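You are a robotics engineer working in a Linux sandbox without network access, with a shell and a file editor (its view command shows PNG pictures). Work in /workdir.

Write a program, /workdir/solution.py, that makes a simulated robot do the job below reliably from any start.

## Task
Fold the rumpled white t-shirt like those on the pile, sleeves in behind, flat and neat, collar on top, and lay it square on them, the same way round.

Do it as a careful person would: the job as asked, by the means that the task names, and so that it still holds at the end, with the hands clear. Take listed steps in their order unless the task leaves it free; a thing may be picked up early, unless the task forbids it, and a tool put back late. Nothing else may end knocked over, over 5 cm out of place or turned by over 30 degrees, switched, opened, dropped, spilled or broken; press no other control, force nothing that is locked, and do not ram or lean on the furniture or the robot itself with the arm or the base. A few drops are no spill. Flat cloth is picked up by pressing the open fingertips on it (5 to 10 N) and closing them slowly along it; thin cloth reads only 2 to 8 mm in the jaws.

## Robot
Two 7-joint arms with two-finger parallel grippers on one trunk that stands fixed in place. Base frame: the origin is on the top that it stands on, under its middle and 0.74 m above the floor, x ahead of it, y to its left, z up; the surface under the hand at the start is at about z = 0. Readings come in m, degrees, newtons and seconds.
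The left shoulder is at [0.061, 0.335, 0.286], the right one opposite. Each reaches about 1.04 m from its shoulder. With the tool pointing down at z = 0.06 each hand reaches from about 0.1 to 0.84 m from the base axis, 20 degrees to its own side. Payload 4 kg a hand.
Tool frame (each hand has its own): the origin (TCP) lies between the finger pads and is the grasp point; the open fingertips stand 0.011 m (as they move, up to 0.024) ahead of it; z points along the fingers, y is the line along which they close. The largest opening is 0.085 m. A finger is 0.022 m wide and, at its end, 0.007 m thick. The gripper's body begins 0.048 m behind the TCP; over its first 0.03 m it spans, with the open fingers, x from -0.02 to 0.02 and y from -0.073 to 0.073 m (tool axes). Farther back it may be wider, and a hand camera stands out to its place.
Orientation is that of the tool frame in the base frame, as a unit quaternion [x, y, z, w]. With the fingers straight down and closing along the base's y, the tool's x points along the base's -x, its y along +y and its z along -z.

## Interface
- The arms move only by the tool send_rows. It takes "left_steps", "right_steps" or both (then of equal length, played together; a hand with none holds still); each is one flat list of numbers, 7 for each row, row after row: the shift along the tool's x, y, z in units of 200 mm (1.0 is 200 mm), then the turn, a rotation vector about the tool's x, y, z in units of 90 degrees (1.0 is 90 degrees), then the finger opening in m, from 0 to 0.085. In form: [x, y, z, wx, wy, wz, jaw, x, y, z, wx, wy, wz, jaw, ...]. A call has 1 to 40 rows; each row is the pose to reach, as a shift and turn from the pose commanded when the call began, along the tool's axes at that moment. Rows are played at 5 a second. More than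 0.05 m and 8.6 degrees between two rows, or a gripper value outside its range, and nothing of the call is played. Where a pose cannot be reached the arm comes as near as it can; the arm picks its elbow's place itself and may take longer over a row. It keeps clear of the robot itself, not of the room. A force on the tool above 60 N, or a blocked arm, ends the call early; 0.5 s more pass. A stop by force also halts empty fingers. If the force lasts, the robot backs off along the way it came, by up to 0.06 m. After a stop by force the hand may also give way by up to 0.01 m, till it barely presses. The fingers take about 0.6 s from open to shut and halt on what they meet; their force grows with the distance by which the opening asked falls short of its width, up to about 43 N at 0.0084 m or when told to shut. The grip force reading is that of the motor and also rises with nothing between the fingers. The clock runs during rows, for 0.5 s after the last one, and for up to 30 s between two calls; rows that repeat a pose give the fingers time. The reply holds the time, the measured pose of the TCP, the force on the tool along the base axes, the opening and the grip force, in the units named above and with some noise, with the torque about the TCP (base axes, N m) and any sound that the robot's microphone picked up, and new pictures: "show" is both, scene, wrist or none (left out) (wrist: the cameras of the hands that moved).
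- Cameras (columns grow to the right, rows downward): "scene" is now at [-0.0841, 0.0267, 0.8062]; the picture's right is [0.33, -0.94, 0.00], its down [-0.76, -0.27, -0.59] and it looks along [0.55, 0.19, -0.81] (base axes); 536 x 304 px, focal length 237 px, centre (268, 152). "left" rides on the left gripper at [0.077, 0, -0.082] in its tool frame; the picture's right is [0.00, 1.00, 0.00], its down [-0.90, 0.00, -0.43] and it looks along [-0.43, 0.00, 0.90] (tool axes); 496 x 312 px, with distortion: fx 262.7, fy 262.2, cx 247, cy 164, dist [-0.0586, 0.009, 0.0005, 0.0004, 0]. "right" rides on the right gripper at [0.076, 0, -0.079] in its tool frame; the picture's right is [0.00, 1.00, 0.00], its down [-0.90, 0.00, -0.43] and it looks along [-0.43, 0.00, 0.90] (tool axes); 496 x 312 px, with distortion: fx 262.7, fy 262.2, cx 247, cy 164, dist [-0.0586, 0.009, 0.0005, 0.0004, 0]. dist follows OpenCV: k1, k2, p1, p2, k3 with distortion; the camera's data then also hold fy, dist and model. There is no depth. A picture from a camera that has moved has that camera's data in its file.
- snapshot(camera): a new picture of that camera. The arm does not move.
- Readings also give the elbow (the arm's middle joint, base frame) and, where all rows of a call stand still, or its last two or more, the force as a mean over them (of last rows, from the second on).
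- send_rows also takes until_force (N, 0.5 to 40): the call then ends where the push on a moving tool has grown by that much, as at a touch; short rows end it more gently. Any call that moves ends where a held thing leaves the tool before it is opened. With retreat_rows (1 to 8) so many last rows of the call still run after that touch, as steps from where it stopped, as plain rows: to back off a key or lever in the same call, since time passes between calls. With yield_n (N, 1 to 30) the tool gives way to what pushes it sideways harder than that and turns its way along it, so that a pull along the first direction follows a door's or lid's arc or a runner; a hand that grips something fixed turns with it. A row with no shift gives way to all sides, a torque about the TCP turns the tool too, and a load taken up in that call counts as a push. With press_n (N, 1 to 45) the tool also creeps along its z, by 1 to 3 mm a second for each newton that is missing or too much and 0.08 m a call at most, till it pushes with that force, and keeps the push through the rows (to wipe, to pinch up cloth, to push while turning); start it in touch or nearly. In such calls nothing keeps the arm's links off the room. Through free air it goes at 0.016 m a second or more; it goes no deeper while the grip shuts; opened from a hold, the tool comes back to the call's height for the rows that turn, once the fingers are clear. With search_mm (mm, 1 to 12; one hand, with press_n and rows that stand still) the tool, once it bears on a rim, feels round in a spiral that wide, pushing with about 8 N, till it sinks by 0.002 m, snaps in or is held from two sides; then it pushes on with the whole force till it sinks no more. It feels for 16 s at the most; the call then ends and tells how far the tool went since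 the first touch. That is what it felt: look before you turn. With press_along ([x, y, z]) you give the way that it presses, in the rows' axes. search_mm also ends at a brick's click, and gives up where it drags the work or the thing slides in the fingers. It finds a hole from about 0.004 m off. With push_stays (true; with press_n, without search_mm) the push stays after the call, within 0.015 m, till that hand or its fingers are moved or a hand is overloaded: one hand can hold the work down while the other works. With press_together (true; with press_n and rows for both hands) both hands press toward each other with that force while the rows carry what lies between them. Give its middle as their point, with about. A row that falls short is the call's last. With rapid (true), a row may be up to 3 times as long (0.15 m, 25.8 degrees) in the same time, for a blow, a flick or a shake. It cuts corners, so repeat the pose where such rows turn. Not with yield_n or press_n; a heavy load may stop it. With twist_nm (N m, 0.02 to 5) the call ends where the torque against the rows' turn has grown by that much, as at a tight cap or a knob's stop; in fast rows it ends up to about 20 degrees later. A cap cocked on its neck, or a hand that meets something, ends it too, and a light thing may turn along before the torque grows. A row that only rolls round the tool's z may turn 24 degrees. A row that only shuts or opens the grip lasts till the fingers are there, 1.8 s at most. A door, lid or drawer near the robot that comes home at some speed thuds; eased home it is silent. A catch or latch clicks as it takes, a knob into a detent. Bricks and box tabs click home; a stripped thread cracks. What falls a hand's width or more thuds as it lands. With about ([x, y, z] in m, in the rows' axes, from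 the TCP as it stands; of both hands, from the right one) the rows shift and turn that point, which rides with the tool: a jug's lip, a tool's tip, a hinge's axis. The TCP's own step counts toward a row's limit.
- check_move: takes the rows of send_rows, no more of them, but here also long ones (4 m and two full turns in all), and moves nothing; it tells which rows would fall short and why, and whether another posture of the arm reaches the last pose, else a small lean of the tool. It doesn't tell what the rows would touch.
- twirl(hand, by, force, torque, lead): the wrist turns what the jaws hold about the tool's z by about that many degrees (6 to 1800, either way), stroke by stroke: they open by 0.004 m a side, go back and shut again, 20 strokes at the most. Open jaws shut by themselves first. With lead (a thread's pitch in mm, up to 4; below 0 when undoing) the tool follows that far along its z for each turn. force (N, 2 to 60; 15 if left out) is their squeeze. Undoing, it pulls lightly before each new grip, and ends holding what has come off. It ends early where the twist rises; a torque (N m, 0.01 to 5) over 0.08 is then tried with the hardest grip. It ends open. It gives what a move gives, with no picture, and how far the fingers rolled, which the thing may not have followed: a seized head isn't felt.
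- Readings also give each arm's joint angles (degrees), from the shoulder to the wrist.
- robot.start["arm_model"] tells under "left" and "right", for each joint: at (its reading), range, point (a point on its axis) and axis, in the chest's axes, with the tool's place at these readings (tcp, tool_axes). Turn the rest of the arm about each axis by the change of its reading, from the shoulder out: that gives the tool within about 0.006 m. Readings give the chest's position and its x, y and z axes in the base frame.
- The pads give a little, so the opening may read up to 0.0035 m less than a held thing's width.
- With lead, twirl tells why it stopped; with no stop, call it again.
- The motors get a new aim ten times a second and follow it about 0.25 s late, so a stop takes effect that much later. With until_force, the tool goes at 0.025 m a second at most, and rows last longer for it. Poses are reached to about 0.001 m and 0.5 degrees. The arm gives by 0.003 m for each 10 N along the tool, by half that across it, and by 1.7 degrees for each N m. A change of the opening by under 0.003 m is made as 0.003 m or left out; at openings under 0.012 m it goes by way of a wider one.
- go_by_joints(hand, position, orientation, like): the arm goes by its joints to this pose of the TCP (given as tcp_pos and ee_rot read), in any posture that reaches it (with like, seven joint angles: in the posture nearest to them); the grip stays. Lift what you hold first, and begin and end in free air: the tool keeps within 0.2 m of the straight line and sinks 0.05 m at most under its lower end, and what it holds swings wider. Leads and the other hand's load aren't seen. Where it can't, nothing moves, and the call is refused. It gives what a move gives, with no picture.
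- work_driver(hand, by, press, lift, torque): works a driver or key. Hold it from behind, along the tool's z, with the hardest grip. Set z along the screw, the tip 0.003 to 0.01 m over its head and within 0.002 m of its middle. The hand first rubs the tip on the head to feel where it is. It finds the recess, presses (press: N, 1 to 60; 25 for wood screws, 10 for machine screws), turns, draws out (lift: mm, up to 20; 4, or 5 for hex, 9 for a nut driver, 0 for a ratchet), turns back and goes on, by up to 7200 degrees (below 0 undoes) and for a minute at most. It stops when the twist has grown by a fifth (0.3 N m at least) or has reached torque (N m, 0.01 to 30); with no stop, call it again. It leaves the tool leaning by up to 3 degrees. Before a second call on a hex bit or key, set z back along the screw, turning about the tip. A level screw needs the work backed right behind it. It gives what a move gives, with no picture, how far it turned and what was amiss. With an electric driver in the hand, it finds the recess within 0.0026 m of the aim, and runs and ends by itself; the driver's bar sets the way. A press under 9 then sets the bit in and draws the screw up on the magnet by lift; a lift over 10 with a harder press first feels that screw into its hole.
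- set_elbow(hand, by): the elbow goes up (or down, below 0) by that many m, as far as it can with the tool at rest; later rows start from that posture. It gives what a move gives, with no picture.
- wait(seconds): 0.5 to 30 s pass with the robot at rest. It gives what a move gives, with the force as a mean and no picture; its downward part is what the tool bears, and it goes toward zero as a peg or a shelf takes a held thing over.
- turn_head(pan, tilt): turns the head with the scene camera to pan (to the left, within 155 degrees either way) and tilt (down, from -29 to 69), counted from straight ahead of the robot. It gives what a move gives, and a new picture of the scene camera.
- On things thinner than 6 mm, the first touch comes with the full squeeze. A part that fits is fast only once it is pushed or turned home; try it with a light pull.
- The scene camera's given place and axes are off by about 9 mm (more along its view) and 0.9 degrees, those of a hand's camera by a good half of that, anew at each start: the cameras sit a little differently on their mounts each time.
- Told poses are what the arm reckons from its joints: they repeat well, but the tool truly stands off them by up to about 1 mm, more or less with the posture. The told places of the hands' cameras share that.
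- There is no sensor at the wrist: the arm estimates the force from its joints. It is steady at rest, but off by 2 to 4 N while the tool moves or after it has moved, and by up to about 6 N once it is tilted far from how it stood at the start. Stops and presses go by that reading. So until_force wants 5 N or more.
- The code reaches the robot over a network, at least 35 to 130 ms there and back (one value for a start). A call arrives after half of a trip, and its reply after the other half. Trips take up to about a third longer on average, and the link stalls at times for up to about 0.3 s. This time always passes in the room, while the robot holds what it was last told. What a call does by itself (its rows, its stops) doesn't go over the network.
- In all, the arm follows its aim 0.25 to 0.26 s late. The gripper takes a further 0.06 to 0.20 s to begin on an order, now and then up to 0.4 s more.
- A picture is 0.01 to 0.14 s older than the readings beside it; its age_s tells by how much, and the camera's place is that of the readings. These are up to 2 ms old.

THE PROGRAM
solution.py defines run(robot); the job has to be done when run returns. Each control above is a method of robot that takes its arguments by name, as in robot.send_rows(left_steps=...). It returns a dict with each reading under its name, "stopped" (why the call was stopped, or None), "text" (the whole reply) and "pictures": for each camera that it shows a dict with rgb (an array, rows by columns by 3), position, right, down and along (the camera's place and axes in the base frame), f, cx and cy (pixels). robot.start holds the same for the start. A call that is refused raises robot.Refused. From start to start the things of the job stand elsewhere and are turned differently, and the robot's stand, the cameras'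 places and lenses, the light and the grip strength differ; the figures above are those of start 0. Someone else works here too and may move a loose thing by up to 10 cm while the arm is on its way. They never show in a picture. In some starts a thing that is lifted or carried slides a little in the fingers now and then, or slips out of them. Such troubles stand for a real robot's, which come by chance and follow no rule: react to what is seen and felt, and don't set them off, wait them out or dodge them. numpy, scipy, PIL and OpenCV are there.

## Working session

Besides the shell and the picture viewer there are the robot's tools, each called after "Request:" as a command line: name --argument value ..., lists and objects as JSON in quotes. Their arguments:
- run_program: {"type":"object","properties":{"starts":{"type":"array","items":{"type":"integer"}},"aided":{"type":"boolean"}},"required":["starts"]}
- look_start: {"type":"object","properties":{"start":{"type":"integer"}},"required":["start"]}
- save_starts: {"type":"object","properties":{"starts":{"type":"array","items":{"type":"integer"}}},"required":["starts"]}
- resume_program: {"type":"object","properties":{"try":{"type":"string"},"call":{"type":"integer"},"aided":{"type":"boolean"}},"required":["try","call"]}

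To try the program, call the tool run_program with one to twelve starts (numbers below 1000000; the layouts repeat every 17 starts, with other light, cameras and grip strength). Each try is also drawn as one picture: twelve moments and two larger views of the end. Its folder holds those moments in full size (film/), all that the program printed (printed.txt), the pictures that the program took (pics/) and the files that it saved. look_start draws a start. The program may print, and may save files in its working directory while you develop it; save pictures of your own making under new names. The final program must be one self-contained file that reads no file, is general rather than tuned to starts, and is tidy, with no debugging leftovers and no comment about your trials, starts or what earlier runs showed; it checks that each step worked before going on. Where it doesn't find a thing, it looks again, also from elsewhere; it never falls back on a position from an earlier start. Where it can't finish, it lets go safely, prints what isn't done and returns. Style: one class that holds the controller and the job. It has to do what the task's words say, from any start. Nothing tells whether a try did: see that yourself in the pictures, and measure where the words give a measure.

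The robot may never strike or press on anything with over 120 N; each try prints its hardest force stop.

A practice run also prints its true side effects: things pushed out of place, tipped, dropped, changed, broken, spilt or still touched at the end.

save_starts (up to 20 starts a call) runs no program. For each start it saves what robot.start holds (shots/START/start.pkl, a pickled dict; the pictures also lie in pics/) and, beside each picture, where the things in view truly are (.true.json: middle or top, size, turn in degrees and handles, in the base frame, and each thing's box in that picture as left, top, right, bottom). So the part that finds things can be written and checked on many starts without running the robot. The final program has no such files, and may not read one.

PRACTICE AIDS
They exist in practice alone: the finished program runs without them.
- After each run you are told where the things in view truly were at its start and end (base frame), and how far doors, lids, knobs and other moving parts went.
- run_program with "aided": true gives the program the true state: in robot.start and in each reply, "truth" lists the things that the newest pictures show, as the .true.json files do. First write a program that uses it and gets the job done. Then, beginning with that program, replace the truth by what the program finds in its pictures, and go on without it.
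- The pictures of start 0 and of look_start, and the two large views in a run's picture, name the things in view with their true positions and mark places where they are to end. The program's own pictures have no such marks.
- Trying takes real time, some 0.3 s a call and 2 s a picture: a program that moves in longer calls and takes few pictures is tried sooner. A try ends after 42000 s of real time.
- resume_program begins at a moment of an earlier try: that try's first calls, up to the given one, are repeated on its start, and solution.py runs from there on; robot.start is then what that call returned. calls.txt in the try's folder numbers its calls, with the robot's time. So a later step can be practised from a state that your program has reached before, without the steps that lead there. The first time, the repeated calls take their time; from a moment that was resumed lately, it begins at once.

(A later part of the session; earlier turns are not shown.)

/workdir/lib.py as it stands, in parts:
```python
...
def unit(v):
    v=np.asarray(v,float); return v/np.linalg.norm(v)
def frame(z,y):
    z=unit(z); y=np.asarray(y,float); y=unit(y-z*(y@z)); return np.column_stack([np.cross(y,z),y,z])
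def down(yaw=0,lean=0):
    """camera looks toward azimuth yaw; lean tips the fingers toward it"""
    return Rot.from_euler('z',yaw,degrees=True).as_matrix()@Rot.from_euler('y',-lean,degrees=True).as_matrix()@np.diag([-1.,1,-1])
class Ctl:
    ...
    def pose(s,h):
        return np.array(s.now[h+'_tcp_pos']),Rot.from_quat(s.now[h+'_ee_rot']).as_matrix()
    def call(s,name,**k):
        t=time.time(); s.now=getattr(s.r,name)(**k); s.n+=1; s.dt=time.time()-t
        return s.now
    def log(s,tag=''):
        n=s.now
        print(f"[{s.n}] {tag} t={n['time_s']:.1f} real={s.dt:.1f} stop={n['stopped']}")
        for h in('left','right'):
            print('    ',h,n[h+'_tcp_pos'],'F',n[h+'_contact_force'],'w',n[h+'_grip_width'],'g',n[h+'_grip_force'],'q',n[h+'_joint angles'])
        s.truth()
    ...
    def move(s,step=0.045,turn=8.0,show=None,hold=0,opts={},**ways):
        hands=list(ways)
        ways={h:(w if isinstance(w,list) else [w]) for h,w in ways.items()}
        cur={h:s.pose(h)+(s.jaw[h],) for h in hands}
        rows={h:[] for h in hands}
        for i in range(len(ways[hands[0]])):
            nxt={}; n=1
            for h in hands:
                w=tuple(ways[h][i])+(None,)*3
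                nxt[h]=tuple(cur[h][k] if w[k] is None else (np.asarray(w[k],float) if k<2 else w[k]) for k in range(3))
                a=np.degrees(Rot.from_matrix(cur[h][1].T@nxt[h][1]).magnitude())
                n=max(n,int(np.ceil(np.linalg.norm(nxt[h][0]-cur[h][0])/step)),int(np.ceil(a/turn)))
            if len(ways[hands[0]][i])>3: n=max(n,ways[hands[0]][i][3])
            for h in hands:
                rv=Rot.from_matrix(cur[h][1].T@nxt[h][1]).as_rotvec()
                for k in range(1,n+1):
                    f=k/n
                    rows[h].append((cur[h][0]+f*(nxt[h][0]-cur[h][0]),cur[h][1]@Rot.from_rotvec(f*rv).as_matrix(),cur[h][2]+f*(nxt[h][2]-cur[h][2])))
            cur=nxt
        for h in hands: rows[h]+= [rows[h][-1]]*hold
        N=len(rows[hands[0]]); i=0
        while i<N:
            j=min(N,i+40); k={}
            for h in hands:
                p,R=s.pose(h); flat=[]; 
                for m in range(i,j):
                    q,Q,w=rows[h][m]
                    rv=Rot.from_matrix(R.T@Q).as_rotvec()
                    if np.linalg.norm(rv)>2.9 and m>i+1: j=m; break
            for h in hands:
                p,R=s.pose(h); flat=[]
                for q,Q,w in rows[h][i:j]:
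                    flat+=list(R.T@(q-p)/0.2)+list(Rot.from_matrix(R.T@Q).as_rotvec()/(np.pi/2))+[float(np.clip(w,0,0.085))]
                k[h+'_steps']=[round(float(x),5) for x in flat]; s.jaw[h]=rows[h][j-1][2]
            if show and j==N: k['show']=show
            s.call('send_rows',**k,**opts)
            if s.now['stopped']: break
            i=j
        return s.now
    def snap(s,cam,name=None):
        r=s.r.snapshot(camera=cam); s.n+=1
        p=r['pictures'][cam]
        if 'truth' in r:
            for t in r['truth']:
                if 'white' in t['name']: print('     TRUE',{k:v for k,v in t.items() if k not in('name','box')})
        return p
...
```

View /workdir/view/top.png

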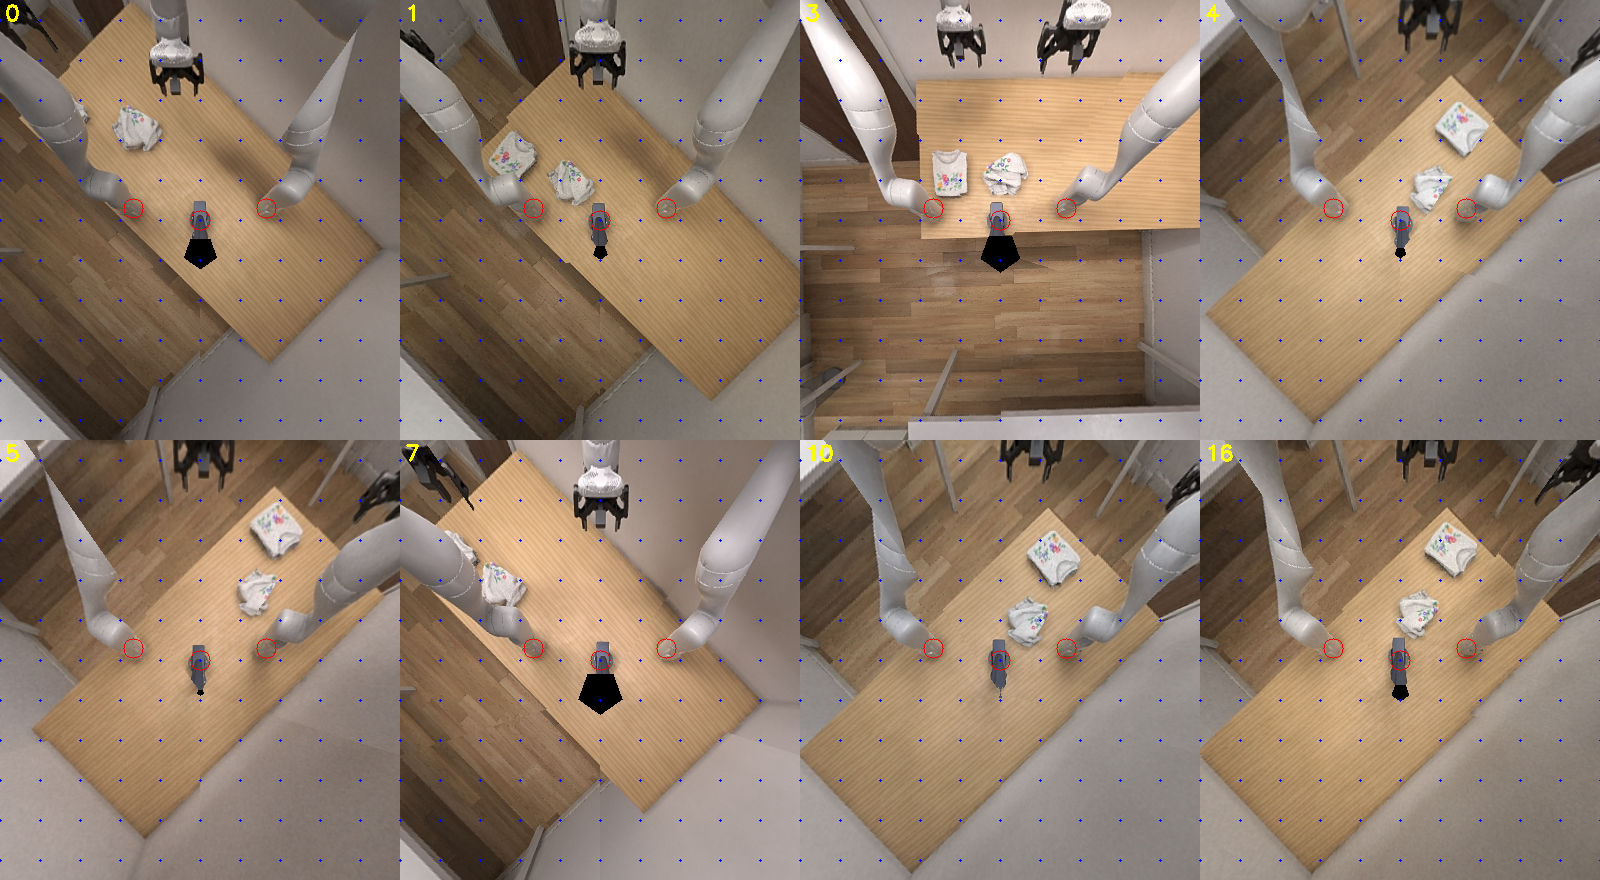

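```bash
cd /workdir; grep -v TRUE runs/003_start3/printed.txt | head -16 | cut -c1-170; python3 -c "
import pickle,numpy as np
for i in range(17):
    s=pickle.load(open(f'shots/{i}/start.pkl','rb'))
    print(i,s['left_joint angles'],s['right_joint angles'],s['left_elbow'],s['right_elbow'], s['arm_model']['left']['range'][6],s['arm_model']['left']['point'][0],s['arm_model']['right']['point'][0])
"
```

```text
/workdir/runs/003_start3 ['.link', 'solution.py', 'printed.txt', 'pics'] solution.py
[1] look t=2.5 real=8.3 stop=None
     left [0.35, 0.2498, 0.3496] F [0.6, -0.8, -0.5] w 0.0852 g 0.1 q [-14.4, 16.0, -34.2, 86.3, 2.0, 99.3, 159.7]
     right [0.2207, -0.0603, 0.2501] F [0.8, 0.6, 0.2] w 0.0852 g 0.1 q [0.8, 29.6, -61.7, 101.4, 4.2, 76.0, 116.7]
[2] look t=4.5 real=5.9 stop=None
     left [0.3501, 0.2498, 0.3496] F [0.6, -0.8, -0.6] w 0.0852 g 0.0 q [-14.4, 16.0, -34.2, 86.3, 2.0, 99.3, 159.8]
     right [0.2783, -0.0597, 0.1403] F [-0.5, -1.0, 0.5] w 0.0852 g 0.1 q [4.8, 43.6, -52.8, 102.4, 14.9, 65.3, 118.4]
[5] touch t=10.8 real=53.5 stop=stopped in row 5 (right hand): the force on the tool changed by as much as was asked; the commanded pose now lies on the row's line, as fa
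     left [0.3501, 0.2499, 0.3496] F [0.7, -0.8, -0.5] w 0.0852 g 0.1 q [-14.4, 16.0, -34.2, 86.3, 2.0, 99.3, 159.8]
     right [0.2402, -0.0548, 0.0376] F [0.4, 0.4, 5.2] w 0.0504 g 0.2 q [33.3, 36.7, -31.8, 127.3, 43.5, 27.2, 80.1]
[6] pinch t=20.1 real=399.0 stop=None
     left [0.3501, 0.2499, 0.3497] F [0.7, -0.8, -0.5] w 0.0852 g 0.0 q [-14.4, 16.0, -34.2, 86.3, 2.0, 99.3, 159.8]
     right [0.2406, -0.0553, 0.0388] F [0.9, 0.2, 7.1] w 0.0089 g 11.4 q [33.4, 36.4, -31.7, 127.5, 43.8, 27.0, 79.9]
[7] lift t=24.0 real=107.0 stop=None
     left [0.3501, 0.2498, 0.3496] F [0.7, -0.8, -0.5] w 0.0852 g 0.0 q [-14.4, 16.0, -34.2, 86.3, 2.0, 99.3, 159.8]
     right [0.3951, -0.1471, 0.5243] F [-2.0, 1.6, -2.3] w 0.0084 g 10.2 q [4.6, 17.6, -41.7, 48.7, 12.9, 117.5, 140.8]
0 [13.0, 16.1, 48.6, 84.7, -12.1, 84.6, -144.4] [53.8, 26.5, 4.3, 72.9, -2.0, 80.6, 130.3] [0.1803, 0.3099, 0.6891] [0.1749, -0.181, 0.6618] [-175.0, 175.0] [0.06, 0.33, -0.1283] [0.06, -0.33, -0.1283]
1 [-15.4, 29.4, 33.7, 76.7, -16.2, 78.8, -131.1] [47.5, 20.3, 1.8, 76.7, -0.7, 82.9, 134.2] [0.2599, 0.392, 0.6511] [0.163, -0.226, 0.68] [-175.0, 175.0] [0.06, 0.33, -0.1283] [0.06, -0.33, -0.1283]
2 [2.9, 13.2, 32.9, 96.4, -7.5, 72.6, -148.4] [50.4, 29.7, -2.0, 80.4, 1.0, 69.8, 127.3] [0.16, 0.3311, 0.6952] [0.1969, -0.173, 0.6511] [-175.0, 175.0] [0.06, 0.33, -0.1283] [0.06, -0.33, -0.1283]
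3 [10.3, 35.8, -30.0, 70.7, 17.5, 77.9, 140.8] [-25.7, 18.1, -62.1, 87.9, 16.1, 83.5, 142.9] [0.301, 0.2931, 0.6289] [0.169, -0.3921, 0.6881] [-175.0, 175.0] [0.06, 0.33, -0.1283] [0.06, -0.33, -0.1283]
4 [42.6, 34.9, -2.8, 47.4, 1.6, 97.7, 135.2] [-22.8, 26.7, 24.2, 75.2, -10.7, 80.4, -133.5] [0.24, 0.1709, 0.6311] [0.2341, -0.4101, 0.6599] [-175.0, 175.0] [0.06, 0.33, -0.1283] [0.06, -0.33, -0.1283]
5 [33.3, 31.3, -14.9, 54.7, 7.7, 94.9, 134.6] [-16.6, 6.2, 22.2, 92.9, -2.4, 81.4, -140.9] [0.2453, 0.2161, 0.6461] [0.1041, -0.3489, 0.7042] [-175.0, 175.0] [0.06, 0.33, -0.1283] [0.06, -0.33, -0.1283]
6 [29.0, 19.2, 63.4, 98.6, -17.8, 73.3, -141.6] [46.9, 25.8, -3.9, 80.4, 1.8, 73.8, 129.0] [0.1901, 0.2679, 0.6809] [0.1891, -0.1999, 0.6648] [-175.0, 175.0] [0.06, 0.33, -0.1283] [0.06, -0.33, -0.1283]
7 [2.8, 3.9, 21.2, 95.9, -1.4, 80.3, -161.4] [47.1, 21.8, 0.1, 78.8, -0.1, 79.5, 132.9] [0.0911, 0.334, 0.7048] [0.1699, -0.219, 0.677] [-175.0, 175.0] [0.06, 0.33, -0.1283] [0.06, -0.33, -0.1283]
8 [36.3, 37.2, -21.1, 45.3, 12.7, 99.2, 128.6] [-10.0, 4.9, 25.5, 94.0, -2.2, 81.7, -144.4] [0.2672, 0.1849, 0.6223] [0.097, -0.3431, 0.705] [-175.0, 175.0] [0.06, 0.33, -0.1283] [0.06, -0.33, -0.1283]
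9 [16.7, 20.3, 56.2, 82.4, -16.9, 86.0, -141.1] [53.0, 27.6, 1.1, 69.1, -0.5, 83.3, 128.1] [0.207, 0.2941, 0.6789] [0.182, -0.178, 0.6591] [-175.0, 175.0] [0.06, 0.33, -0.1283] [0.06, -0.33, -0.1283]
10 [43.5, 37.0, -4.7, 43.7, 2.8, 99.4, 133.2] [-21.1, 24.7, 22.4, 82.4, -9.5, 74.8, -135.9] [0.2471, 0.1602, 0.622] [0.2241, -0.4, 0.667] [-175.0, 175.0] [0.06, 0.33, -0.1283] [0.06, -0.33, -0.1283]
11 [13.9, 18.6, 48.7, 84.1, -14.0, 83.6, -145.1] [48.8, 22.9, 1.3, 78.3, -0.5, 78.8, 132.5] [0.1959, 0.304, 0.6832] [0.172, -0.2099, 0.673] [-175.0, 175.0] [0.06, 0.33, -0.1283] [0.06, -0.33, -0.1283]
12 [53.3, 27.8, 3.7, 79.6, -1.8, 72.7, 130.5] [-27.9, 26.5, 20.2, 78.4, -9.1, 76.5, -131.7] [0.182, 0.176, 0.658] [0.225, -0.4241, 0.6609] [-175.0, 175.0] [0.06, 0.33, -0.1283] [0.06, -0.33, -0.1283]
13 [-30.4, 22.8, 14.4, 84.7, -5.8, 73.3, -134.6] [49.9, 25.4, 0.8, 79.5, -0.3, 75.0, 130.8] [0.199, 0.418, 0.6731] [0.1801, -0.195, 0.666] [-175.0, 175.0] [0.06, 0.33, -0.1283] [0.06, -0.33, -0.1283]
14 [-9.5, 26.4, 34.2, 77.1, -14.7, 80.9, -136.7] [47.9, 22.3, 0.2, 75.3, -0.1, 82.4, 132.2] [0.2471, 0.3679, 0.661] [0.1709, -0.215, 0.6751] [-175.0, 175.0] [0.06, 0.33, -0.1283] [0.06, -0.33, -0.1283]
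15 [-27.0, 16.4, 17.2, 87.5, -5.0, 76.8, -135.4] [47.6, 21.1, 0.8, 72.7, -0.3, 86.1, 133.2] [0.1651, 0.39, 0.689] [0.166, -0.2221, 0.6779] [-175.0, 175.0] [0.06, 0.33, -0.1283] [0.06, -0.33, -0.1283]
16 [36.5, 37.4, -21.2, 45.2, 13.1, 99.3, 128.4] [21.6, 16.5, 57.1, 93.0, -14.0, 78.3, -142.7] [0.267, 0.184, 0.622] [0.1789, -0.292, 0.6882] [-175.0, 175.0] [0.06, 0.33, -0.1283] [0.06, -0.33, -0.1283]
```

```bash
cd /workdir; cat >> lib.py <<'E'

SH={'left':np.array([0.06,0.33,0.286]),'right':np.array([0.06,-0.33,0.286])}
OTHER={'left':'right','right':'left'}; SIDE={'left':1,'right':-1}
def planar(r,z,tilt):
    t=np.radians(tilt); wr,wz=r-0.31*np.sin(t),z+0.31*np.cos(t)-0.286
    d=np.hypot(wr,wz); dc=np.clip(d,0.12,0.7349)
    fore=np.arctan2(wz,wr)-np.arccos((0.314**2+dc*dc-0.421**2)/(2*0.314*dc))
    return d,np.degrees(fore)+90-tilt
def best_tilt(r,z,pref=0):
    T=np.arange(-45,100,1.0); d,j6=planar(r,z,T)
    cost=np.abs(T-pref)/1000+np.maximum(0,0.275-d)*10+np.maximum(0,d-0.70)*10+np.maximum(0,j6-106)/30+np.maximum(0,15-j6)/30
    return T[np.argmin(cost)]
def radial(h,p):
    return np.degrees(np.arctan2(p[1]-SH[h][1],p[0]-SH[h][0]))
def aim(h,p,yaw=None,tilt=None,pref=0):
    """tool down with its x at azimuth yaw, tipped outward as far as the reach asks"""
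    a=radial(h,p)
    if yaw is None: yaw=a
    if tilt is None: tilt=best_tilt(np.hypot(*(np.array(p[:2])-SH[h][:2])),p[2],pref)
    ax=np.array([np.sin(np.radians(a)),-np.cos(np.radians(a)),0])
    return Rot.from_rotvec(np.radians(tilt)*ax).as_matrix()@down(yaw+180)
def wrap(a): return (a+180)%360-180
def near_yaw(h,p,yaw,bias=0):
    a=radial(h,p)+bias; return a+(yaw-a+90)%180-90
def ext(w): return np.interp(w,[0,0.02,0.03,0.04,0.05,0.06,0.07,0.085],[0.024,0.0238,0.0232,0.022,0.0205,0.0185,0.016,0.011])
def project(p,P):
    d=P-p['position']; z=d@p['along']; x=d@p['right']/z; y=d@p['down']/z
    ok=z>0.02
    if 'dist' in p:
        k1,k2,p1,p2,k3=p['dist']; r2=x*x+y*y; ok&=r2<2.0
        f=1+k1*r2+k2*r2*r2+k3*r2**3
        x,y=x*f+2*p1*x*y+p2*(r2+2*x*x), y*f+p1*(r2+2*y*y)+2*p2*x*y
    return np.where(ok,p['cx']+p['f']*x,-1),np.where(ok,p['cy']+p.get('fy',p['f'])*y,-1)
def ortho(p,c,half=0.4,res=0.002,z=0.005,vmax=None):
    n=int(2*half/res); g=half-(np.arange(n)+.5)*res
    X,Y=np.meshgrid(c[0]+g,c[1]+g,indexing='ij'); u,v=project(p,np.stack([X,Y,0*X+z],-1))
    H,W=p['rgb'].shape[:2]
    im=cv2.remap(p['rgb'],u.astype('f4'),v.astype('f4'),cv2.INTER_LINEAR)
    ok=(u>1)&(u<W-2)&(v>1)&(v<(vmax or H-2))
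    return im,ok,X,Y
def whiteness(im,ok):
    f=cv2.GaussianBlur(im.astype('f4'),(0,0),0.8)+4
    c=np.log(f[...,0]/f[...,2]); ok=ok&(f.sum(-1)>150)
    t=np.percentile(c[ok],75)
    return (c<0.55*t)&ok
E
cat > solution.py <<'E'
import sys,os
sys.path.insert(0,'/workdir')
from lib import *
DRY=True
def run(robot):
    k=int(os.getcwd().split('start')[-1].split('_')[0])//17
    sys.stdout=open('log.txt','w',buffering=1)
    c=Ctl(robot)
    OPEN=[0.03,0.05][k%2]; ALONG=(k//2)%3==2; PRESS=(k//6)%2==0; INSET=[0.015,0.025,0.012][(k//2)%3]
    print('variant',k,OPEN,ALONG,PRESS,INSET)
    def true():
        return [t for t in c.now['truth'] if 'white' in t['name']][0]
    def W(h,p,yaw=None,jaw=None,**kw): return (p,aim(h,p,yaw,**kw),jaw)
    def check(tag):
        c.log(tag)
        for l in c.now['text'].split('\n'):
            if 'reach' in l: print('   !!',l)
    def pinch(h,xy,dirn,z0=0.005):
        yaw=near_yaw(h,xy,np.degrees(np.arctan2(dirn[1],dirn[0]))+(90 if ALONG else 0))
        R=aim(h,[*xy,0.03],yaw); dz=0.12 if DRY else 0
        print('pinch',h,xy,yaw)
        c.move(**{h:[([*xy,0.10+dz],R,OPEN),([*xy,ext(OPEN)+z0+0.004+dz],R,OPEN)]}); check('above')
        if PRESS and not DRY:
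            c.move(**{h:[(None,None,OPEN,2)]},opts=dict(press_n=7)); check('pressed')
            p=c.pose(h)[0]
            c.move(**{h:[(p+[0,0,ext(0)-ext(OPEN)-0.001],None,0.0,5)]},hold=2,opts=dict(press_n=7),show='wrist'); check('pinched')
        else:
            c.move(**{h:[([*xy,ext(OPEN)+0.001+dz],R,OPEN,2)]}); check('pressed')
            c.move(**{h:[([*xy,ext(OPEN*0.6)+0.001+dz],R,OPEN*0.6,2),([*xy,ext(0)+0.001+dz],R,0.0,3)]},hold=2,show='wrist'); check('pinched')
        return yaw
    def look(h,xy,z=0.33):
        a=np.radians(radial(h,xy)); p=[xy[0]-0.07*np.cos(a),xy[1]-0.07*np.sin(a),z]
        return W(h,p,None,0.085,tilt=25)
    def farthest(h,centre,dirn):
        im,ok,X,Y=ortho(c.now['pictures'][h],centre,0.25,vmax=215)
        m=cv2.morphologyEx(whiteness(im,ok&(X>0.11)&(X<0.68)&~((X<0.39)&(Y>0.11))).astype('u1'),cv2.MORPH_OPEN,np.ones((3,3)))
        n,lab,st,_=cv2.connectedComponentsWithStats(m); m=lab==1+np.argmax(st[1:,4])
        s=np.where(m,X*dirn[0]+Y*dirn[1],-9); i=np.unravel_index(np.argmax(s),s.shape); tip=np.array([X[i],Y[i]])
        nb=m&(np.hypot(X-tip[0],Y-tip[1])<0.04); d=unit(tip-[X[nb].mean(),Y[nb].mean()])
        im[~m]//=2; cv2.circle(im,i[::-1],4,(255,0,0),1); cv2.imwrite(f'tip{c.n}.png',im[...,::-1])
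        print('tip',tip,d); return tip,d
    c.call('turn_head',pan=-8,tilt=42)
    c.move(left=[W('left',[0.45,0.2,0.3],70),W('left',[0.42,0.25,0.3],0)],right=[W('right',[0.36,-0.15,0.3],110),look('right',[0.26,-0.056])],show='wrist'); check('look')
    g=np.array(true()['own_corners'][3][:2])+[0.012,0.03]
    pinch('right',g,[-1,0])
    P=np.array([0.48,0.06])
    c.move(right=[W('right',[0.25,-0.06,0.3]),W('right',[0.40,-0.08,0.68])],hold=2,show='both'); check('hang')
    t=true(); oc=np.array(t['own_corners']); dist=np.linalg.norm(oc-c.pose('right')[0],axis=1); print('dist',dist)
    L=0.55 if DRY else dist.max()
    c.move(right=[W('right',[*P,L+0.03]),W('right',[0.44,-0.36,0.25])]); check('drag')
    c.move(left=look('left',P-[0,0.06]),show='both'); check('look')
    tip,d=(P,np.array([0,1.])) if DRY else farthest('left',P,[0.1,1])
    pinch('left',tip-INSET*d,d)
    S=L-0.08; cy=-0.10
    def two(x,z,S,jl=None,jr=None):
        return W('left',[x,cy+S/2,z],70,jl),W('right',[x,cy-S/2,z],-70,jr)
    def go(ws,**kw): c.move(left=[w[0] for w in ws],right=[w[1] for w in ws],**kw)
    go([two(0.45,0.3,S-0.1),two(0.45,0.50,S)],hold=2,show='both'); check('spread')
    if not DRY: go([two(0.45,0.50,S+0.12)],step=0.02,opts=dict(until_force=5),show='scene'); check('stretch')
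    S=np.linalg.norm(c.pose('left')[0]-c.pose('right')[0])-0.015; print('S',S)
    go([two(0.30,0.40,S),two(0.62,0.05,S)]); check('laid')
    c.move(left=[(None,None,0.05),W('left',[0.55,0.1,0.2],20),look('left',[0.45,-0.05],0.38)],show='both'); check('look')
    tip,d=(np.array([0.3,0.]),np.array([-1,0.])) if DRY else farthest('left',[0.4,-0.05],[-1,0.15])
    pinch('left',tip-INSET*d,d)
    S=0.40
    go([two(0.45,0.3,S-0.05),two(0.45,0.55,S)],hold=2,show='both'); check('spread')
    if not DRY: go([two(0.45,0.55,S+0.2)],step=0.02,opts=dict(until_force=5),show='scene'); check('stretch')
    S=np.linalg.norm(c.pose('left')[0]-c.pose('right')[0])-0.015; print('S',S)
    go([two(0.22,0.48,S),two(0.63,0.04,S)]); check('laid')
    go([two(0.63,0.04,S,0.05,0.05),two(0.6,0.2,S+0.05)])
    c.move(left=look('left',[0.42,-0.1],0.48),right=W('right',[0.45,-0.55,0.3]),show='both'); check('look')
E
```

```text
(no output)
```

Request:
run_program --starts '[3]' --aided true

```text
start 3: the program crashed; ended at 4 s after 3 calls; force stops 0; side effects: none; picture: runs/005_start3/film.png
truly, at the start (base frame, m): white printed t-shirt middle [0.239, -0.056, 0.024], its own corners (two of the hem, then the upper outer ends) [[0.227, -0.027, 0.001], [0.218, -0.051, 0.001], [0.269, -0.101, 0.001], [0.156, -0.052, 0.007]], the middle of its top edge [0.299, -0.046, 0.01], 23% lying open; folded t-shirt middle [0.247, 0.229, 0.031], turned -89.0 degrees; folded t-shirt middle [0.257, 0.233, 0.01], turned -92.0 degrees
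truly, at the end (base frame, m): white printed t-shirt middle [0.239, -0.056, 0.024], its own corners (two of the hem, then the upper outer ends) [[0.227, -0.027, 0.001], [0.218, -0.051, 0.001], [0.269, -0.101, 0.001], [0.156, -0.052, 0.007]], the middle of its top edge [0.299, -0.046, 0.01], 23% lying open; folded t-shirt middle [0.247, 0.229, 0.031], turned -89.0 degrees; folded t-shirt middle [0.257, 0.233, 0.01], turned -92.0 degrees
Traceback (most recent call last):
  File "solution.py", line 43, in run
    c.move(left=[W('left',[0.45,0.2,0.3],70),W('left',[0.42,0.25,0.3],0)],right=[W('right',[0.36,-0.15,0.3],110),look('right',[0.26,-0.056])],show='wrist'); check('look')
    ~~~~~~^^^^^^^^^^^^^^^^^^^^^^^^^^^^^^^^^^^^^^^^^^^^^^^^^^^^^^^^^^^^^^^^^^^^^^^^^^^^^^^^^^^^^^^^^^^^^^^^^^^^^^^^^^^^^^^^^^^^^^^^^^^^^^^^^^^^^^^^^^^^^^^^^
  File "/workdir/lib.py", line 63, in move
    s.call('send_rows',**k,**opts)
    ~~~~~~^^^^^^^^^^^^^^^^^^^^^^^^
  File "/workdir/lib.py", line 17, in call
    t=time.time(); s.now=getattr(s.r,name)(**k); s.n+=1; s.dt=time.time()-t
                         ~~~~~~~~~~~~~~~~~^^^^^
Refused: row 1 steps farther than a row can; nothing moved
```

```bash
cd /workdir; grep -v TRUE runs/005_start3/log.txt | sed 's/ F .* q / q /' | cut -c1-200
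```

```text
variant 0 0.03 False True 0.015
```

```bash
cd /workdir; cat runs/005_start3/calls.txt; python3 - <<'E'
import re
s=open('lib.py').read()
a=s.index("        N=len(rows[hands[0]]); i=0"); b=s.index("    def snap(")
s=s[:a]+'''        N=len(rows[hands[0]]); i=0
        while i<N:
            j=min(N,i+40); k={}
            for h in hands:
                p,R=s.pose(h)
                for m in range(i+1,j):
                    if Rot.from_matrix(R.T@rows[h][m][1]).magnitude()>3.0: j=m; break
            for h in hands:
                p,R=s.pose(h); flat=[]; lp,lR=p,R
                for q,Q,w in rows[h][i:j]:
                    d=q-lp; lp=lp+d*min(1,(max(step,0.045)+0.003)/(np.linalg.norm(d)+1e-9))
                    rv=Rot.from_matrix(lR.T@Q).as_rotvec(); lR=lR@Rot.from_rotvec(rv*min(1,np.radians(max(turn,8)+0.3)/(np.linalg.norm(rv)+1e-9))).as_matrix()
                    flat+=list(R.T@(lp-p)/0.2)+list(Rot.from_matrix(R.T@lR).as_rotvec()/(np.pi/2))+[float(np.clip(w,0,0.085))]
                k[h+'_steps']=[round(float(x),5) for x in flat]; s.jaw[h]=rows[h][j-1][2]
            if show and j==N: k['show']=show
            s.call('send_rows',**k,**opts)
            for l in s.now['text'].split('\\n'):
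                if 'reach' in l: print('   !!',s.n,l)
            if s.now['stopped']: break
            i=j
        return s.now
'''+s[b:]
open('lib.py','w').write(s)
s=open('solution.py').read()
s=s.replace("""        for l in c.now['text'].split('\\n'):
            if 'reach' in l: print('   !!',l)
""","")
open('solution.py','w').write(s)
E
```

```text
1 1.4 s turn_head
2 4.3 s send_rows
```

Request:
run_program --starts '[3]' --aided true

```text
start 3: the program ran to its end; ended at 69 s after 22 calls; force stops 0; side effects: none; picture: runs/006_start3/film.png
truly, at the start (base frame, m): white printed t-shirt middle [0.239, -0.056, 0.024], its own corners (two of the hem, then the upper outer ends) [[0.227, -0.027, 0.001], [0.218, -0.051, 0.001], [0.269, -0.101, 0.001], [0.156, -0.052, 0.007]], the middle of its top edge [0.299, -0.046, 0.01], 23% lying open; folded t-shirt middle [0.247, 0.229, 0.031], turned -89.0 degrees; folded t-shirt middle [0.257, 0.233, 0.01], turned -92.0 degrees
truly, at the end (base frame, m): white printed t-shirt middle [0.239, -0.056, 0.024], its own corners (two of the hem, then the upper outer ends) [[0.227, -0.027, 0.001], [0.218, -0.051, 0.001], [0.269, -0.101, 0.001], [0.156, -0.052, 0.007]], the middle of its top edge [0.299, -0.046, 0.01], 23% lying open
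```

```bash
cd /workdir; grep -v TRUE runs/006_start3/log.txt | sed 's/ F .* q / q /' | cut -c1-200
```

```text
variant 0 0.03 False True 0.015
   !! 2 left hand out of reach, approached as far as the arm can: row 11 (row 11: joint 6, 7 at its end (1 is at the shoulder); short by 0.012 m and 10.0 degrees)
   !! 3 left hand out of reach, approached as far as the arm can: row 1 (row 1: joint 6, 7 at its end (1 is at the shoulder); short by 0.043 m and 8.0 degrees)
[3] look t=5.3 real=3.3 stop=None
     left [0.4705, 0.1705, 0.2861] q [-15.0, 68.5, -118.1, 86.2, 68.3, 117.3, 175.3]
     right [0.326, -0.1455, 0.3156] q [-15.8, 4.1, -51.3, 102.5, 1.6, 73.0, 81.3]
pinch right [ 0.168 -0.022] 1.4210854715202004e-14
[4] above t=9.3 real=11.1 stop=None
     left [0.4705, 0.1704, 0.2861] q [-14.9, 68.5, -118.0, 86.2, 68.3, 117.3, 175.3]
     right [0.166, -0.0221, 0.1533] q [40.5, 19.3, -37.3, 120.7, 15.9, 44.6, -87.6]
[5] pressed t=10.2 real=2.9 stop=None
     left [0.4705, 0.1704, 0.2861] q [-14.9, 68.5, -118.0, 86.2, 68.3, 117.3, 175.3]
     right [0.1683, -0.0221, 0.1449] q [41.6, 20.3, -36.2, 121.4, 17.4, 43.1, -89.0]
[6] pinched t=12.3 real=7.2 stop=None
     left [0.4705, 0.1704, 0.2861] q [-14.9, 68.5, -118.0, 86.2, 68.3, 117.3, 175.3]
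     right [0.1684, -0.0222, 0.1448] q [41.9, 20.5, -36.1, 121.1, 17.5, 43.6, -89.1]
[7] hang t=16.8 real=15.4 stop=None
     left [0.4705, 0.1703, 0.2861] q [-14.9, 68.5, -118.0, 86.2, 68.3, 117.3, 175.3]
     right [0.3999, -0.0781, 0.6798] q [5.4, 8.8, -47.8, 35.4, 15.2, 105.0, -6.1]
dist [0.70233543 0.70327197 0.69168538 0.71612028]
[8] drag t=21.5 real=15.2 stop=None
     left [0.4705, 0.1708, 0.286] q [-15.0, 68.5, -118.0, 86.2, 68.3, 117.3, 175.4]
     right [0.4417, -0.3575, 0.2498] q [-30.7, 16.5, -33.5, 101.3, 9.7, 64.9, -10.2]
   !! 9 left hand out of reach, approached as far as the arm can: row 1 (row 1: joint 6, 7 at its end (1 is at the shoulder); short by 0.007 m and 8.0 degrees)
[9] look t=22.3 real=3.8 stop=None
     left [0.469, 0.1699, 0.2858] q [-14.9, 68.5, -118.1, 86.4, 68.2, 117.3, 175.6]
     right [0.4418, -0.3577, 0.2498] q [-30.7, 16.5, -33.5, 101.3, 9.7, 64.9, -10.1]
pinch left [0.48  0.045] -90.00000000000001
[10] above t=27.6 real=17.0 stop=None
     left [0.4807, 0.045, 0.1519] q [1.4, 51.4, -63.3, 85.7, 47.1, 72.2, 19.4]
     right [0.4417, -0.3577, 0.2498] q [-30.7, 16.5, -33.5, 101.3, 9.7, 64.9, -10.1]
[11] pressed t=28.6 real=3.5 stop=None
     left [0.48, 0.0453, 0.1447] q [1.5, 51.8, -62.8, 86.5, 47.5, 71.3, 19.0]
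     right [0.4417, -0.3577, 0.2497] q [-30.7, 16.5, -33.5, 101.3, 9.7, 64.9, -10.1]
[12] pinched t=31.1 real=9.1 stop=None
     left [0.4799, 0.0446, 0.1446] q [1.6, 51.8, -62.8, 86.4, 47.5, 71.3, 19.0]
     right [0.4418, -0.3577, 0.2498] q [-30.7, 16.5, -33.5, 101.3, 9.7, 64.9, -10.1]
[13] spread t=38.0 real=26.0 stop=None
     left [0.4491, 0.1335, 0.5003] q [8.9, 17.9, -30.7, 51.8, 10.9, 106.7, -104.6]
     right [0.4497, -0.3349, 0.4997] q [-15.4, 10.2, -19.4, 60.4, 3.7, 105.0, -72.9]
S 0.4534007685732379
[14] laid t=42.6 real=11.9 stop=None
     left [0.6209, 0.1263, 0.0505] q [9.5, 55.4, -21.4, 70.7, 21.0, 57.5, -103.7]
     right [0.621, -0.3279, 0.0507] q [-8.6, 50.5, -16.2, 80.2, 16.3, 51.4, -81.9]
[15] look t=46.9 real=8.8 stop=None
     left [0.399, -0.0003, 0.3799] q [-13.4, 13.3, -70.6, 92.6, 19.6, 58.8, -16.2]
     right [0.621, -0.3279, 0.0508] q [-8.6, 50.5, -16.2, 80.1, 16.2, 51.4, -81.9]
pinch left [0.315 0.   ] 0.0
[16] above t=49.3 real=4.4 stop=None
     left [0.3151, -0.001, 0.1529] q [21.4, 33.1, -45.6, 104.1, 28.4, 55.0, -79.0]
     right [0.621, -0.3279, 0.0509] q [-8.6, 50.5, -16.2, 80.2, 16.2, 51.4, -81.9]
[17] pressed t=50.3 real=1.8 stop=None
     left [0.3146, 0.0, 0.144] q [21.7, 33.7, -44.9, 105.1, 29.0, 53.4, -80.1]
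     right [0.621, -0.3279, 0.0509] q [-8.6, 50.5, -16.2, 80.2, 16.2, 51.4, -81.9]
[18] pinched t=52.4 real=4.5 stop=None
     left [0.3154, 0.0002, 0.145] q [21.8, 33.4, -44.8, 105.3, 29.3, 53.2, -79.9]
     right [0.621, -0.3279, 0.0509] q [-8.6, 50.5, -16.2, 80.2, 16.2, 51.4, -81.9]
[19] spread t=57.1 real=10.5 stop=None
     left [0.4515, 0.1005, 0.5493] q [12.5, 15.9, -30.1, 46.1, 10.5, 105.0, -106.3]
     right [0.4512, -0.3008, 0.549] q [-11.5, 7.1, -19.6, 55.4, 3.1, 105.1, -76.6]
S 0.3863002242710562
[20] laid t=62.4 real=10.5 stop=None
     left [0.6305, 0.0951, 0.0404] q [12.7, 58.8, -21.4, 65.1, 21.4, 59.8, -105.3]
     right [0.6294, -0.2926, 0.0409] q [-5.2, 52.7, -16.5, 77.7, 16.5, 52.0, -85.4]
[22] look t=68.5 real=7.5 stop=None
     left [0.3753, -0.0467, 0.4807] q [3.4, 15.0, -64.7, 70.9, 20.0, 77.9, -14.2]
     right [0.4496, -0.5503, 0.2988] q [-49.7, 22.2, -29.1, 83.3, 10.4, 76.9, -9.3]
```

```bash
cd /workdir; python3 - <<'E'
s=open('lib.py').read()
a=s.index("        cur={h:s.pose(h)"); b=s.index("        for h in hands: rows[h]+=")
s=s[:a]+'''        cur={h:s.pose(h)+(s.jaw[h],) for h in hands}
        rows={h:[] for h in hands}
        for i in range(len(ways[hands[0]])):
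            nxt={}; n=1; A={}; B={}
            for h in hands:
                w=tuple(ways[h][i])+(None,)*3
                nxt[h]=tuple(cur[h][k] if w[k] is None else (np.asarray(w[k],float) if k<2 else w[k]) for k in range(3))
                A[h]=split(h,*cur[h][:2]); B[h]=split(h,*nxt[h][:2])
                a=sum(np.degrees(Rot.from_matrix(join(A[h]+f*(B[h]-A[h])).T@join(A[h]+(f+.25)*(B[h]-A[h]))).magnitude()) for f in (0,.25,.5,.75))
                n=max(n,int(np.ceil(np.linalg.norm(nxt[h][0]-cur[h][0])/step)),int(np.ceil(a/turn)))
            if len(ways[hands[0]][i])>3: n=max(n,ways[hands[0]][i][3])
            for h in hands:
                for k in range(1,n+1):
                    f=k/n
                    rows[h].append((cur[h][0]+f*(nxt[h][0]-cur[h][0]),join(A[h]+f*(B[h]-A[h])),cur[h][2]+f*(nxt[h][2]-cur[h][2])))
            cur=nxt
'''+s[b:]
s+='''
def split(h,p,R):
    z=R[:,2]; ax=np.cross([0,0,-1.],z); n=np.linalg.norm(ax); rv=ax/n*np.arctan2(n,-z[2]) if n>1e-9 else np.zeros(3)
    x=Rot.from_rotvec(-rv).apply(R[:,0]); a=radial(h,p)
    return np.array([rv[0],rv[1],a+wrap(np.degrees(np.arctan2(x[1],x[0]))-a)])
def join(v): return Rot.from_rotvec([v[0],v[1],0]).as_matrix()@down(v[2]+180)
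'''
open('lib.py','w').write(s)
s=open('solution.py').read()
s=s.replace("DRY=True","DRY=False")
s=s.replace("c.move(left=[W('left',[0.45,0.2,0.3],70),W('left',[0.42,0.25,0.3],0)],right=[W('right',[0.36,-0.15,0.3],110),look('right',[0.26,-0.056])],show='wrist')","c.move(left=W('left',[0.42,0.3,0.3],0),right=look('right',[0.26,-0.056]),show='wrist')")
s=s.replace("""    pinch('right',g,[-1,0])
""","""    pinch('right',g+([0,0] if k%3 else [0,-0.015]),[-1,0])
""")
s=s.replace("W('right',[0.40,-0.08,0.68])],hold=2,show='both')","W('right',[0.40,-0.08,0.68])],left=[(None,),(np.array([0.55,0.36,0.35]),frame([-0.3,-1,0.2],[-1,0,0]))],hold=2,show='both')")
open('solution.py','w').write(s)
from lib import *
R=frame([-0.3,-1,0.2],[-1,0,0]); print(R, split('left',[0.55,0.36,0.35],R))
E
```

```text
[[ 0.         -0.95935081 -0.28221626]
 [ 0.19611614  0.27673581 -0.94072087]
 [ 0.98058068 -0.05534716  0.18814417]] [  -1.68583993    0.50575198 -109.92977662]
```

```bash
cd /workdir; python3 - <<'E'
s=open('solution.py').read()
s=s.replace(",left=[(None,),(np.array([0.55,0.36,0.35]),frame([-0.3,-1,0.2],[-1,0,0]))]","")
s=s.replace("    pinch('right',g+([0,0] if k%3 else [0,-0.015]),[-1,0])","    pinch('right',g+([0,0] if k%3 else [0,-0.015]),[-1,0],0.012)")
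open('solution.py','w').write(s)
E
```

```text
(no output)
```

Request:
run_program --starts '[3,20,37,54,71,88,105,122,139,156,173,190]' --aided true

```text
start 3: the program ran to its end; ended at 90 s after 24 calls; force stops 0; side effects: none; picture: runs/007_start3/film.png
truly, at the start (base frame, m): white printed t-shirt middle [0.239, -0.056, 0.024], its own corners (two of the hem, then the upper outer ends) [[0.227, -0.027, 0.001], [0.218, -0.051, 0.001], [0.269, -0.101, 0.001], [0.156, -0.052, 0.007]], the middle of its top edge [0.299, -0.046, 0.01], 23% lying open; folded t-shirt middle [0.247, 0.229, 0.031], turned -89.0 degrees; folded t-shirt middle [0.257, 0.233, 0.01], turned -92.0 degrees
truly, at the end (base frame, m): white printed t-shirt middle [0.395, -0.389, 0.015], its own corners (two of the hem, then the upper outer ends) [[0.362, -0.334, 0.002], [0.386, -0.385, 0.002], [0.227, -0.384, 0.006], [0.62, -0.378, 0.017]], the middle of its top edge [0.424, -0.426, 0.015], 35% lying open

start 20: the program crashed; ended at 32 s after 9 calls; force stops 0; side effects: kid tee is still touched; picture: runs/007_start20/film.png
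truly, at the start (base frame, m): white printed t-shirt middle [0.239, -0.055, 0.024], its own corners (two of the hem, then the upper outer ends) [[0.227, -0.027, 0.001], [0.218, -0.051, 0.001], [0.269, -0.101, 0.001], [0.156, -0.052, 0.007]], the middle of its top edge [0.299, -0.046, 0.01], 23% lying open; folded t-shirt middle [0.247, 0.23, 0.031], turned -89.0 degrees; folded t-shirt middle [0.257, 0.233, 0.01], turned -92.0 degrees
truly, at the end (base frame, m): white printed t-shirt middle [0.466, -0.341, 0.103], its own corners (two of the hem, then the upper outer ends) [[0.431, -0.358, 0.058], [0.429, -0.394, 0.002], [0.496, -0.243, 0.001], [0.417, -0.356, 0.213]], the middle of its top edge [0.45, -0.317, 0.015], 17% lying open; folded t-shirt middle [0.247, 0.23, 0.031], turned -89.0 degrees; folded t-shirt middle [0.257, 0.233, 0.01], turned -92.0 degrees
Traceback (most recent call last):
  File "solution.py", line 50, in run
    tip,d=(P,np.array([0,1.])) if DRY else farthest('left',P,[0.1,1])
                                           ~~~~~~~~^^^^^^^^^^^^^^^^^^
  File "solution.py", line 35, in farthest
    n,lab,st,_=cv2.connectedComponentsWithStats(m); m=lab==1+np.argmax(st[1:,4])
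                                                             ~~~~~~~~~^^^^^^^^^^
ValueError: attempt to get argmax of an empty sequence

start 37: the program ran to its end; ended at 88 s after 24 calls; force stops 0; side effects: none; picture: runs/007_start37/film.png
truly, at the start (base frame, m): white printed t-shirt middle [0.239, -0.055, 0.024], its own corners (two of the hem, then the upper outer ends) [[0.227, -0.027, 0.001], [0.218, -0.051, 0.001], [0.269, -0.101, 0.001], [0.156, -0.052, 0.007]], the middle of its top edge [0.299, -0.046, 0.01], 23% lying open; folded t-shirt middle [0.247, 0.23, 0.031], turned -89.0 degrees; folded t-shirt middle [0.257, 0.233, 0.01], turned -92.0 degrees
truly, at the end (base frame, m): white printed t-shirt middle [0.569, -0.093, 0.009], its own corners (two of the hem, then the upper outer ends) [[0.415, -0.259, 0.002], [0.385, 0.036, 0.01], [0.615, 0.136, 0.012], [0.642, -0.256, 0.022]], the middle of its top edge [0.576, -0.092, 0.006], 62% lying open

start 54: the program ran to its end; ended at 79 s after 24 calls; force stops 0; side effects: none; picture: runs/007_start54/film.png
truly, at the start (base frame, m): white printed t-shirt middle [0.239, -0.055, 0.024], its own corners (two of the hem, then the upper outer ends) [[0.227, -0.027, 0.001], [0.218, -0.051, 0.001], [0.269, -0.101, 0.001], [0.156, -0.052, 0.007]], the middle of its top edge [0.299, -0.046, 0.01], 23% lying open; folded t-shirt middle [0.247, 0.23, 0.031], turned -89.0 degrees; folded t-shirt middle [0.257, 0.233, 0.01], turned -92.0 degrees
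truly, at the end (base frame, m): white printed t-shirt middle [0.516, -0.422, 0.017], its own corners (two of the hem, then the upper outer ends) [[0.475, -0.42, 0.022], [0.394, -0.426, 0.029], [0.399, -0.498, 0.001], [0.625, -0.403, 0.043]], the middle of its top edge [0.425, -0.411, 0.03], 27% lying open

start 71: the program ran to its end; ended at 79 s after 24 calls; force stops 0; side effects: none; picture: runs/007_start71/film.png
truly, at the start (base frame, m): white printed t-shirt middle [0.239, -0.055, 0.024], its own corners (two of the hem, then the upper outer ends) [[0.227, -0.027, 0.001], [0.218, -0.051, 0.001], [0.269, -0.101, 0.001], [0.156, -0.052, 0.007]], the middle of its top edge [0.299, -0.046, 0.01], 23% lying open; folded t-shirt middle [0.247, 0.23, 0.031], turned -89.0 degrees; folded t-shirt middle [0.257, 0.233, 0.01], turned -92.0 degrees
truly, at the end (base frame, m): white printed t-shirt middle [0.408, -0.399, 0.015], its own corners (two of the hem, then the upper outer ends) [[0.365, -0.454, 0.011], [0.193, -0.361, 0.013], [0.296, -0.416, 0.001], [0.63, -0.369, 0.001]], the middle of its top edge [0.41, -0.362, 0.037], 37% lying open

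start 88: the program ran to its end; ended at 80 s after 24 calls; force stops 0; side effects: none; picture: runs/007_start88/film.png
truly, at the start (base frame, m): white printed t-shirt middle [0.239, -0.055, 0.024], its own corners (two of the hem, then the upper outer ends) [[0.227, -0.027, 0.001], [0.218, -0.051, 0.001], [0.269, -0.101, 0.001], [0.156, -0.052, 0.007]], the middle of its top edge [0.299, -0.046, 0.01], 23% lying open; folded t-shirt middle [0.247, 0.23, 0.031], turned -89.0 degrees; folded t-shirt middle [0.257, 0.233, 0.01], turned -92.0 degrees
truly, at the end (base frame, m): white printed t-shirt middle [0.407, -0.404, 0.015], its own corners (two of the hem, then the upper outer ends) [[0.345, -0.487, 0.033], [0.364, -0.425, 0.001], [0.251, -0.348, 0.001], [0.64, -0.365, 0.004]], the middle of its top edge [0.405, -0.437, 0.044], 34% lying open

start 105: the program ran to its end; ended at 78 s after 24 calls; force stops 0; side effects: none; picture: runs/007_start105/film.png
truly, at the start (base frame, m): white printed t-shirt middle [0.239, -0.055, 0.024], its own corners (two of the hem, then the upper outer ends) [[0.227, -0.027, 0.001], [0.218, -0.051, 0.001], [0.269, -0.101, 0.001], [0.156, -0.052, 0.007]], the middle of its top edge [0.299, -0.046, 0.01], 23% lying open; folded t-shirt middle [0.247, 0.23, 0.031], turned -89.0 degrees; folded t-shirt middle [0.257, 0.233, 0.01], turned -92.0 degrees
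truly, at the end (base frame, m): white printed t-shirt middle [0.559, -0.112, 0.006], its own corners (two of the hem, then the upper outer ends) [[0.469, -0.071, 0.021], [0.612, 0.124, 0.013], [0.397, 0.009, 0.001], [0.596, -0.331, 0.013]], the middle of its top edge [0.462, -0.24, 0.002], 57% lying open

start 122: the program ran to its end; ended at 90 s after 24 calls; force stops 0; side effects: none; picture: runs/007_start122/film.png
truly, at the start (base frame, m): white printed t-shirt middle [0.239, -0.055, 0.024], its own corners (two of the hem, then the upper outer ends) [[0.227, -0.027, 0.001], [0.218, -0.051, 0.001], [0.269, -0.101, 0.001], [0.156, -0.052, 0.007]], the middle of its top edge [0.299, -0.046, 0.01], 23% lying open; folded t-shirt middle [0.247, 0.23, 0.031], turned -89.0 degrees; folded t-shirt middle [0.257, 0.233, 0.01], turned -92.0 degrees
truly, at the end (base frame, m): white printed t-shirt middle [0.568, -0.104, 0.006], its own corners (two of the hem, then the upper outer ends) [[0.476, -0.064, 0.012], [0.657, 0.164, 0.008], [0.379, -0.001, 0.001], [0.61, -0.303, 0.005]], the middle of its top edge [0.473, -0.242, 0.002], 59% lying open

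start 139: the program ran to its end; ended at 81 s after 24 calls; force stops 0; side effects: none; picture: runs/007_start139/film.png
truly, at the start (base frame, m): white printed t-shirt middle [0.239, -0.055, 0.024], its own corners (two of the hem, then the upper outer ends) [[0.227, -0.027, 0.001], [0.218, -0.051, 0.001], [0.269, -0.101, 0.001], [0.156, -0.052, 0.007]], the middle of its top edge [0.299, -0.046, 0.01], 23% lying open; folded t-shirt middle [0.247, 0.23, 0.031], turned -89.0 degrees; folded t-shirt middle [0.257, 0.233, 0.01], turned -92.0 degrees
truly, at the end (base frame, m): white printed t-shirt middle [0.436, -0.413, 0.014], its own corners (two of the hem, then the upper outer ends) [[0.436, -0.403, 0.002], [0.244, -0.348, 0.002], [0.319, -0.472, 0.001], [0.606, -0.378, 0.007]], the middle of its top edge [0.451, -0.5, 0.01], 44% lying open

start 156: the program ran to its end; ended at 78 s after 24 calls; force stops 0; side effects: none; picture: runs/007_start156/film.png
truly, at the start (base frame, m): white printed t-shirt middle [0.239, -0.055, 0.024], its own corners (two of the hem, then the upper outer ends) [[0.227, -0.027, 0.001], [0.218, -0.051, 0.001], [0.269, -0.101, 0.001], [0.156, -0.052, 0.007]], the middle of its top edge [0.299, -0.046, 0.01], 23% lying open; folded t-shirt middle [0.247, 0.23, 0.031], turned -89.0 degrees; folded t-shirt middle [0.257, 0.233, 0.01], turned -92.0 degrees
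truly, at the end (base frame, m): white printed t-shirt middle [0.581, -0.217, 0.017], its own corners (two of the hem, then the upper outer ends) [[0.612, -0.237, 0.048], [0.533, -0.357, 0.01], [0.458, -0.055, 0.005], [0.711, -0.28, 0.012]], the middle of its top edge [0.682, -0.105, 0.004], 40% lying open

start 173: the program ran to its end; ended at 81 s after 25 calls; force stops 0; side effects: none; picture: runs/007_start173/film.png
truly, at the start (base frame, m): white printed t-shirt middle [0.239, -0.055, 0.024], its own corners (two of the hem, then the upper outer ends) [[0.227, -0.027, 0.001], [0.218, -0.051, 0.001], [0.269, -0.101, 0.001], [0.156, -0.052, 0.007]], the middle of its top edge [0.299, -0.046, 0.01], 23% lying open; folded t-shirt middle [0.247, 0.23, 0.031], turned -89.0 degrees; folded t-shirt middle [0.257, 0.233, 0.01], turned -92.0 degrees
truly, at the end (base frame, m): white printed t-shirt middle [0.562, -0.079, 0.008], its own corners (two of the hem, then the upper outer ends) [[0.499, -0.034, 0.021], [0.629, 0.137, 0.027], [0.383, 0.002, 0.001], [0.723, -0.188, 0.002]], the middle of its top edge [0.491, -0.22, 0.003], 57% lying open

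start 190: the program ran to its end; ended at 79 s after 25 calls; force stops 0; side effects: none; picture: runs/007_start190/film.png
truly, at the start (base frame, m): white printed t-shirt middle [0.239, -0.055, 0.024], its own corners (two of the hem, then the upper outer ends) [[0.227, -0.027, 0.001], [0.218, -0.051, 0.001], [0.269, -0.101, 0.001], [0.156, -0.052, 0.007]], the middle of its top edge [0.299, -0.046, 0.01], 23% lying open; folded t-shirt middle [0.247, 0.23, 0.031], turned -89.0 degrees; folded t-shirt middle [0.257, 0.233, 0.01], turned -92.0 degrees
truly, at the end (base frame, m): white printed t-shirt middle [0.549, -0.109, 0.007], its own corners (two of the hem, then the upper outer ends) [[0.497, -0.056, 0.011], [0.629, 0.133, 0.016], [0.399, -0.006, 0.001], [0.684, -0.276, 0.003]], the middle of its top edge [0.459, -0.2, 0.002], 57% lying open
```

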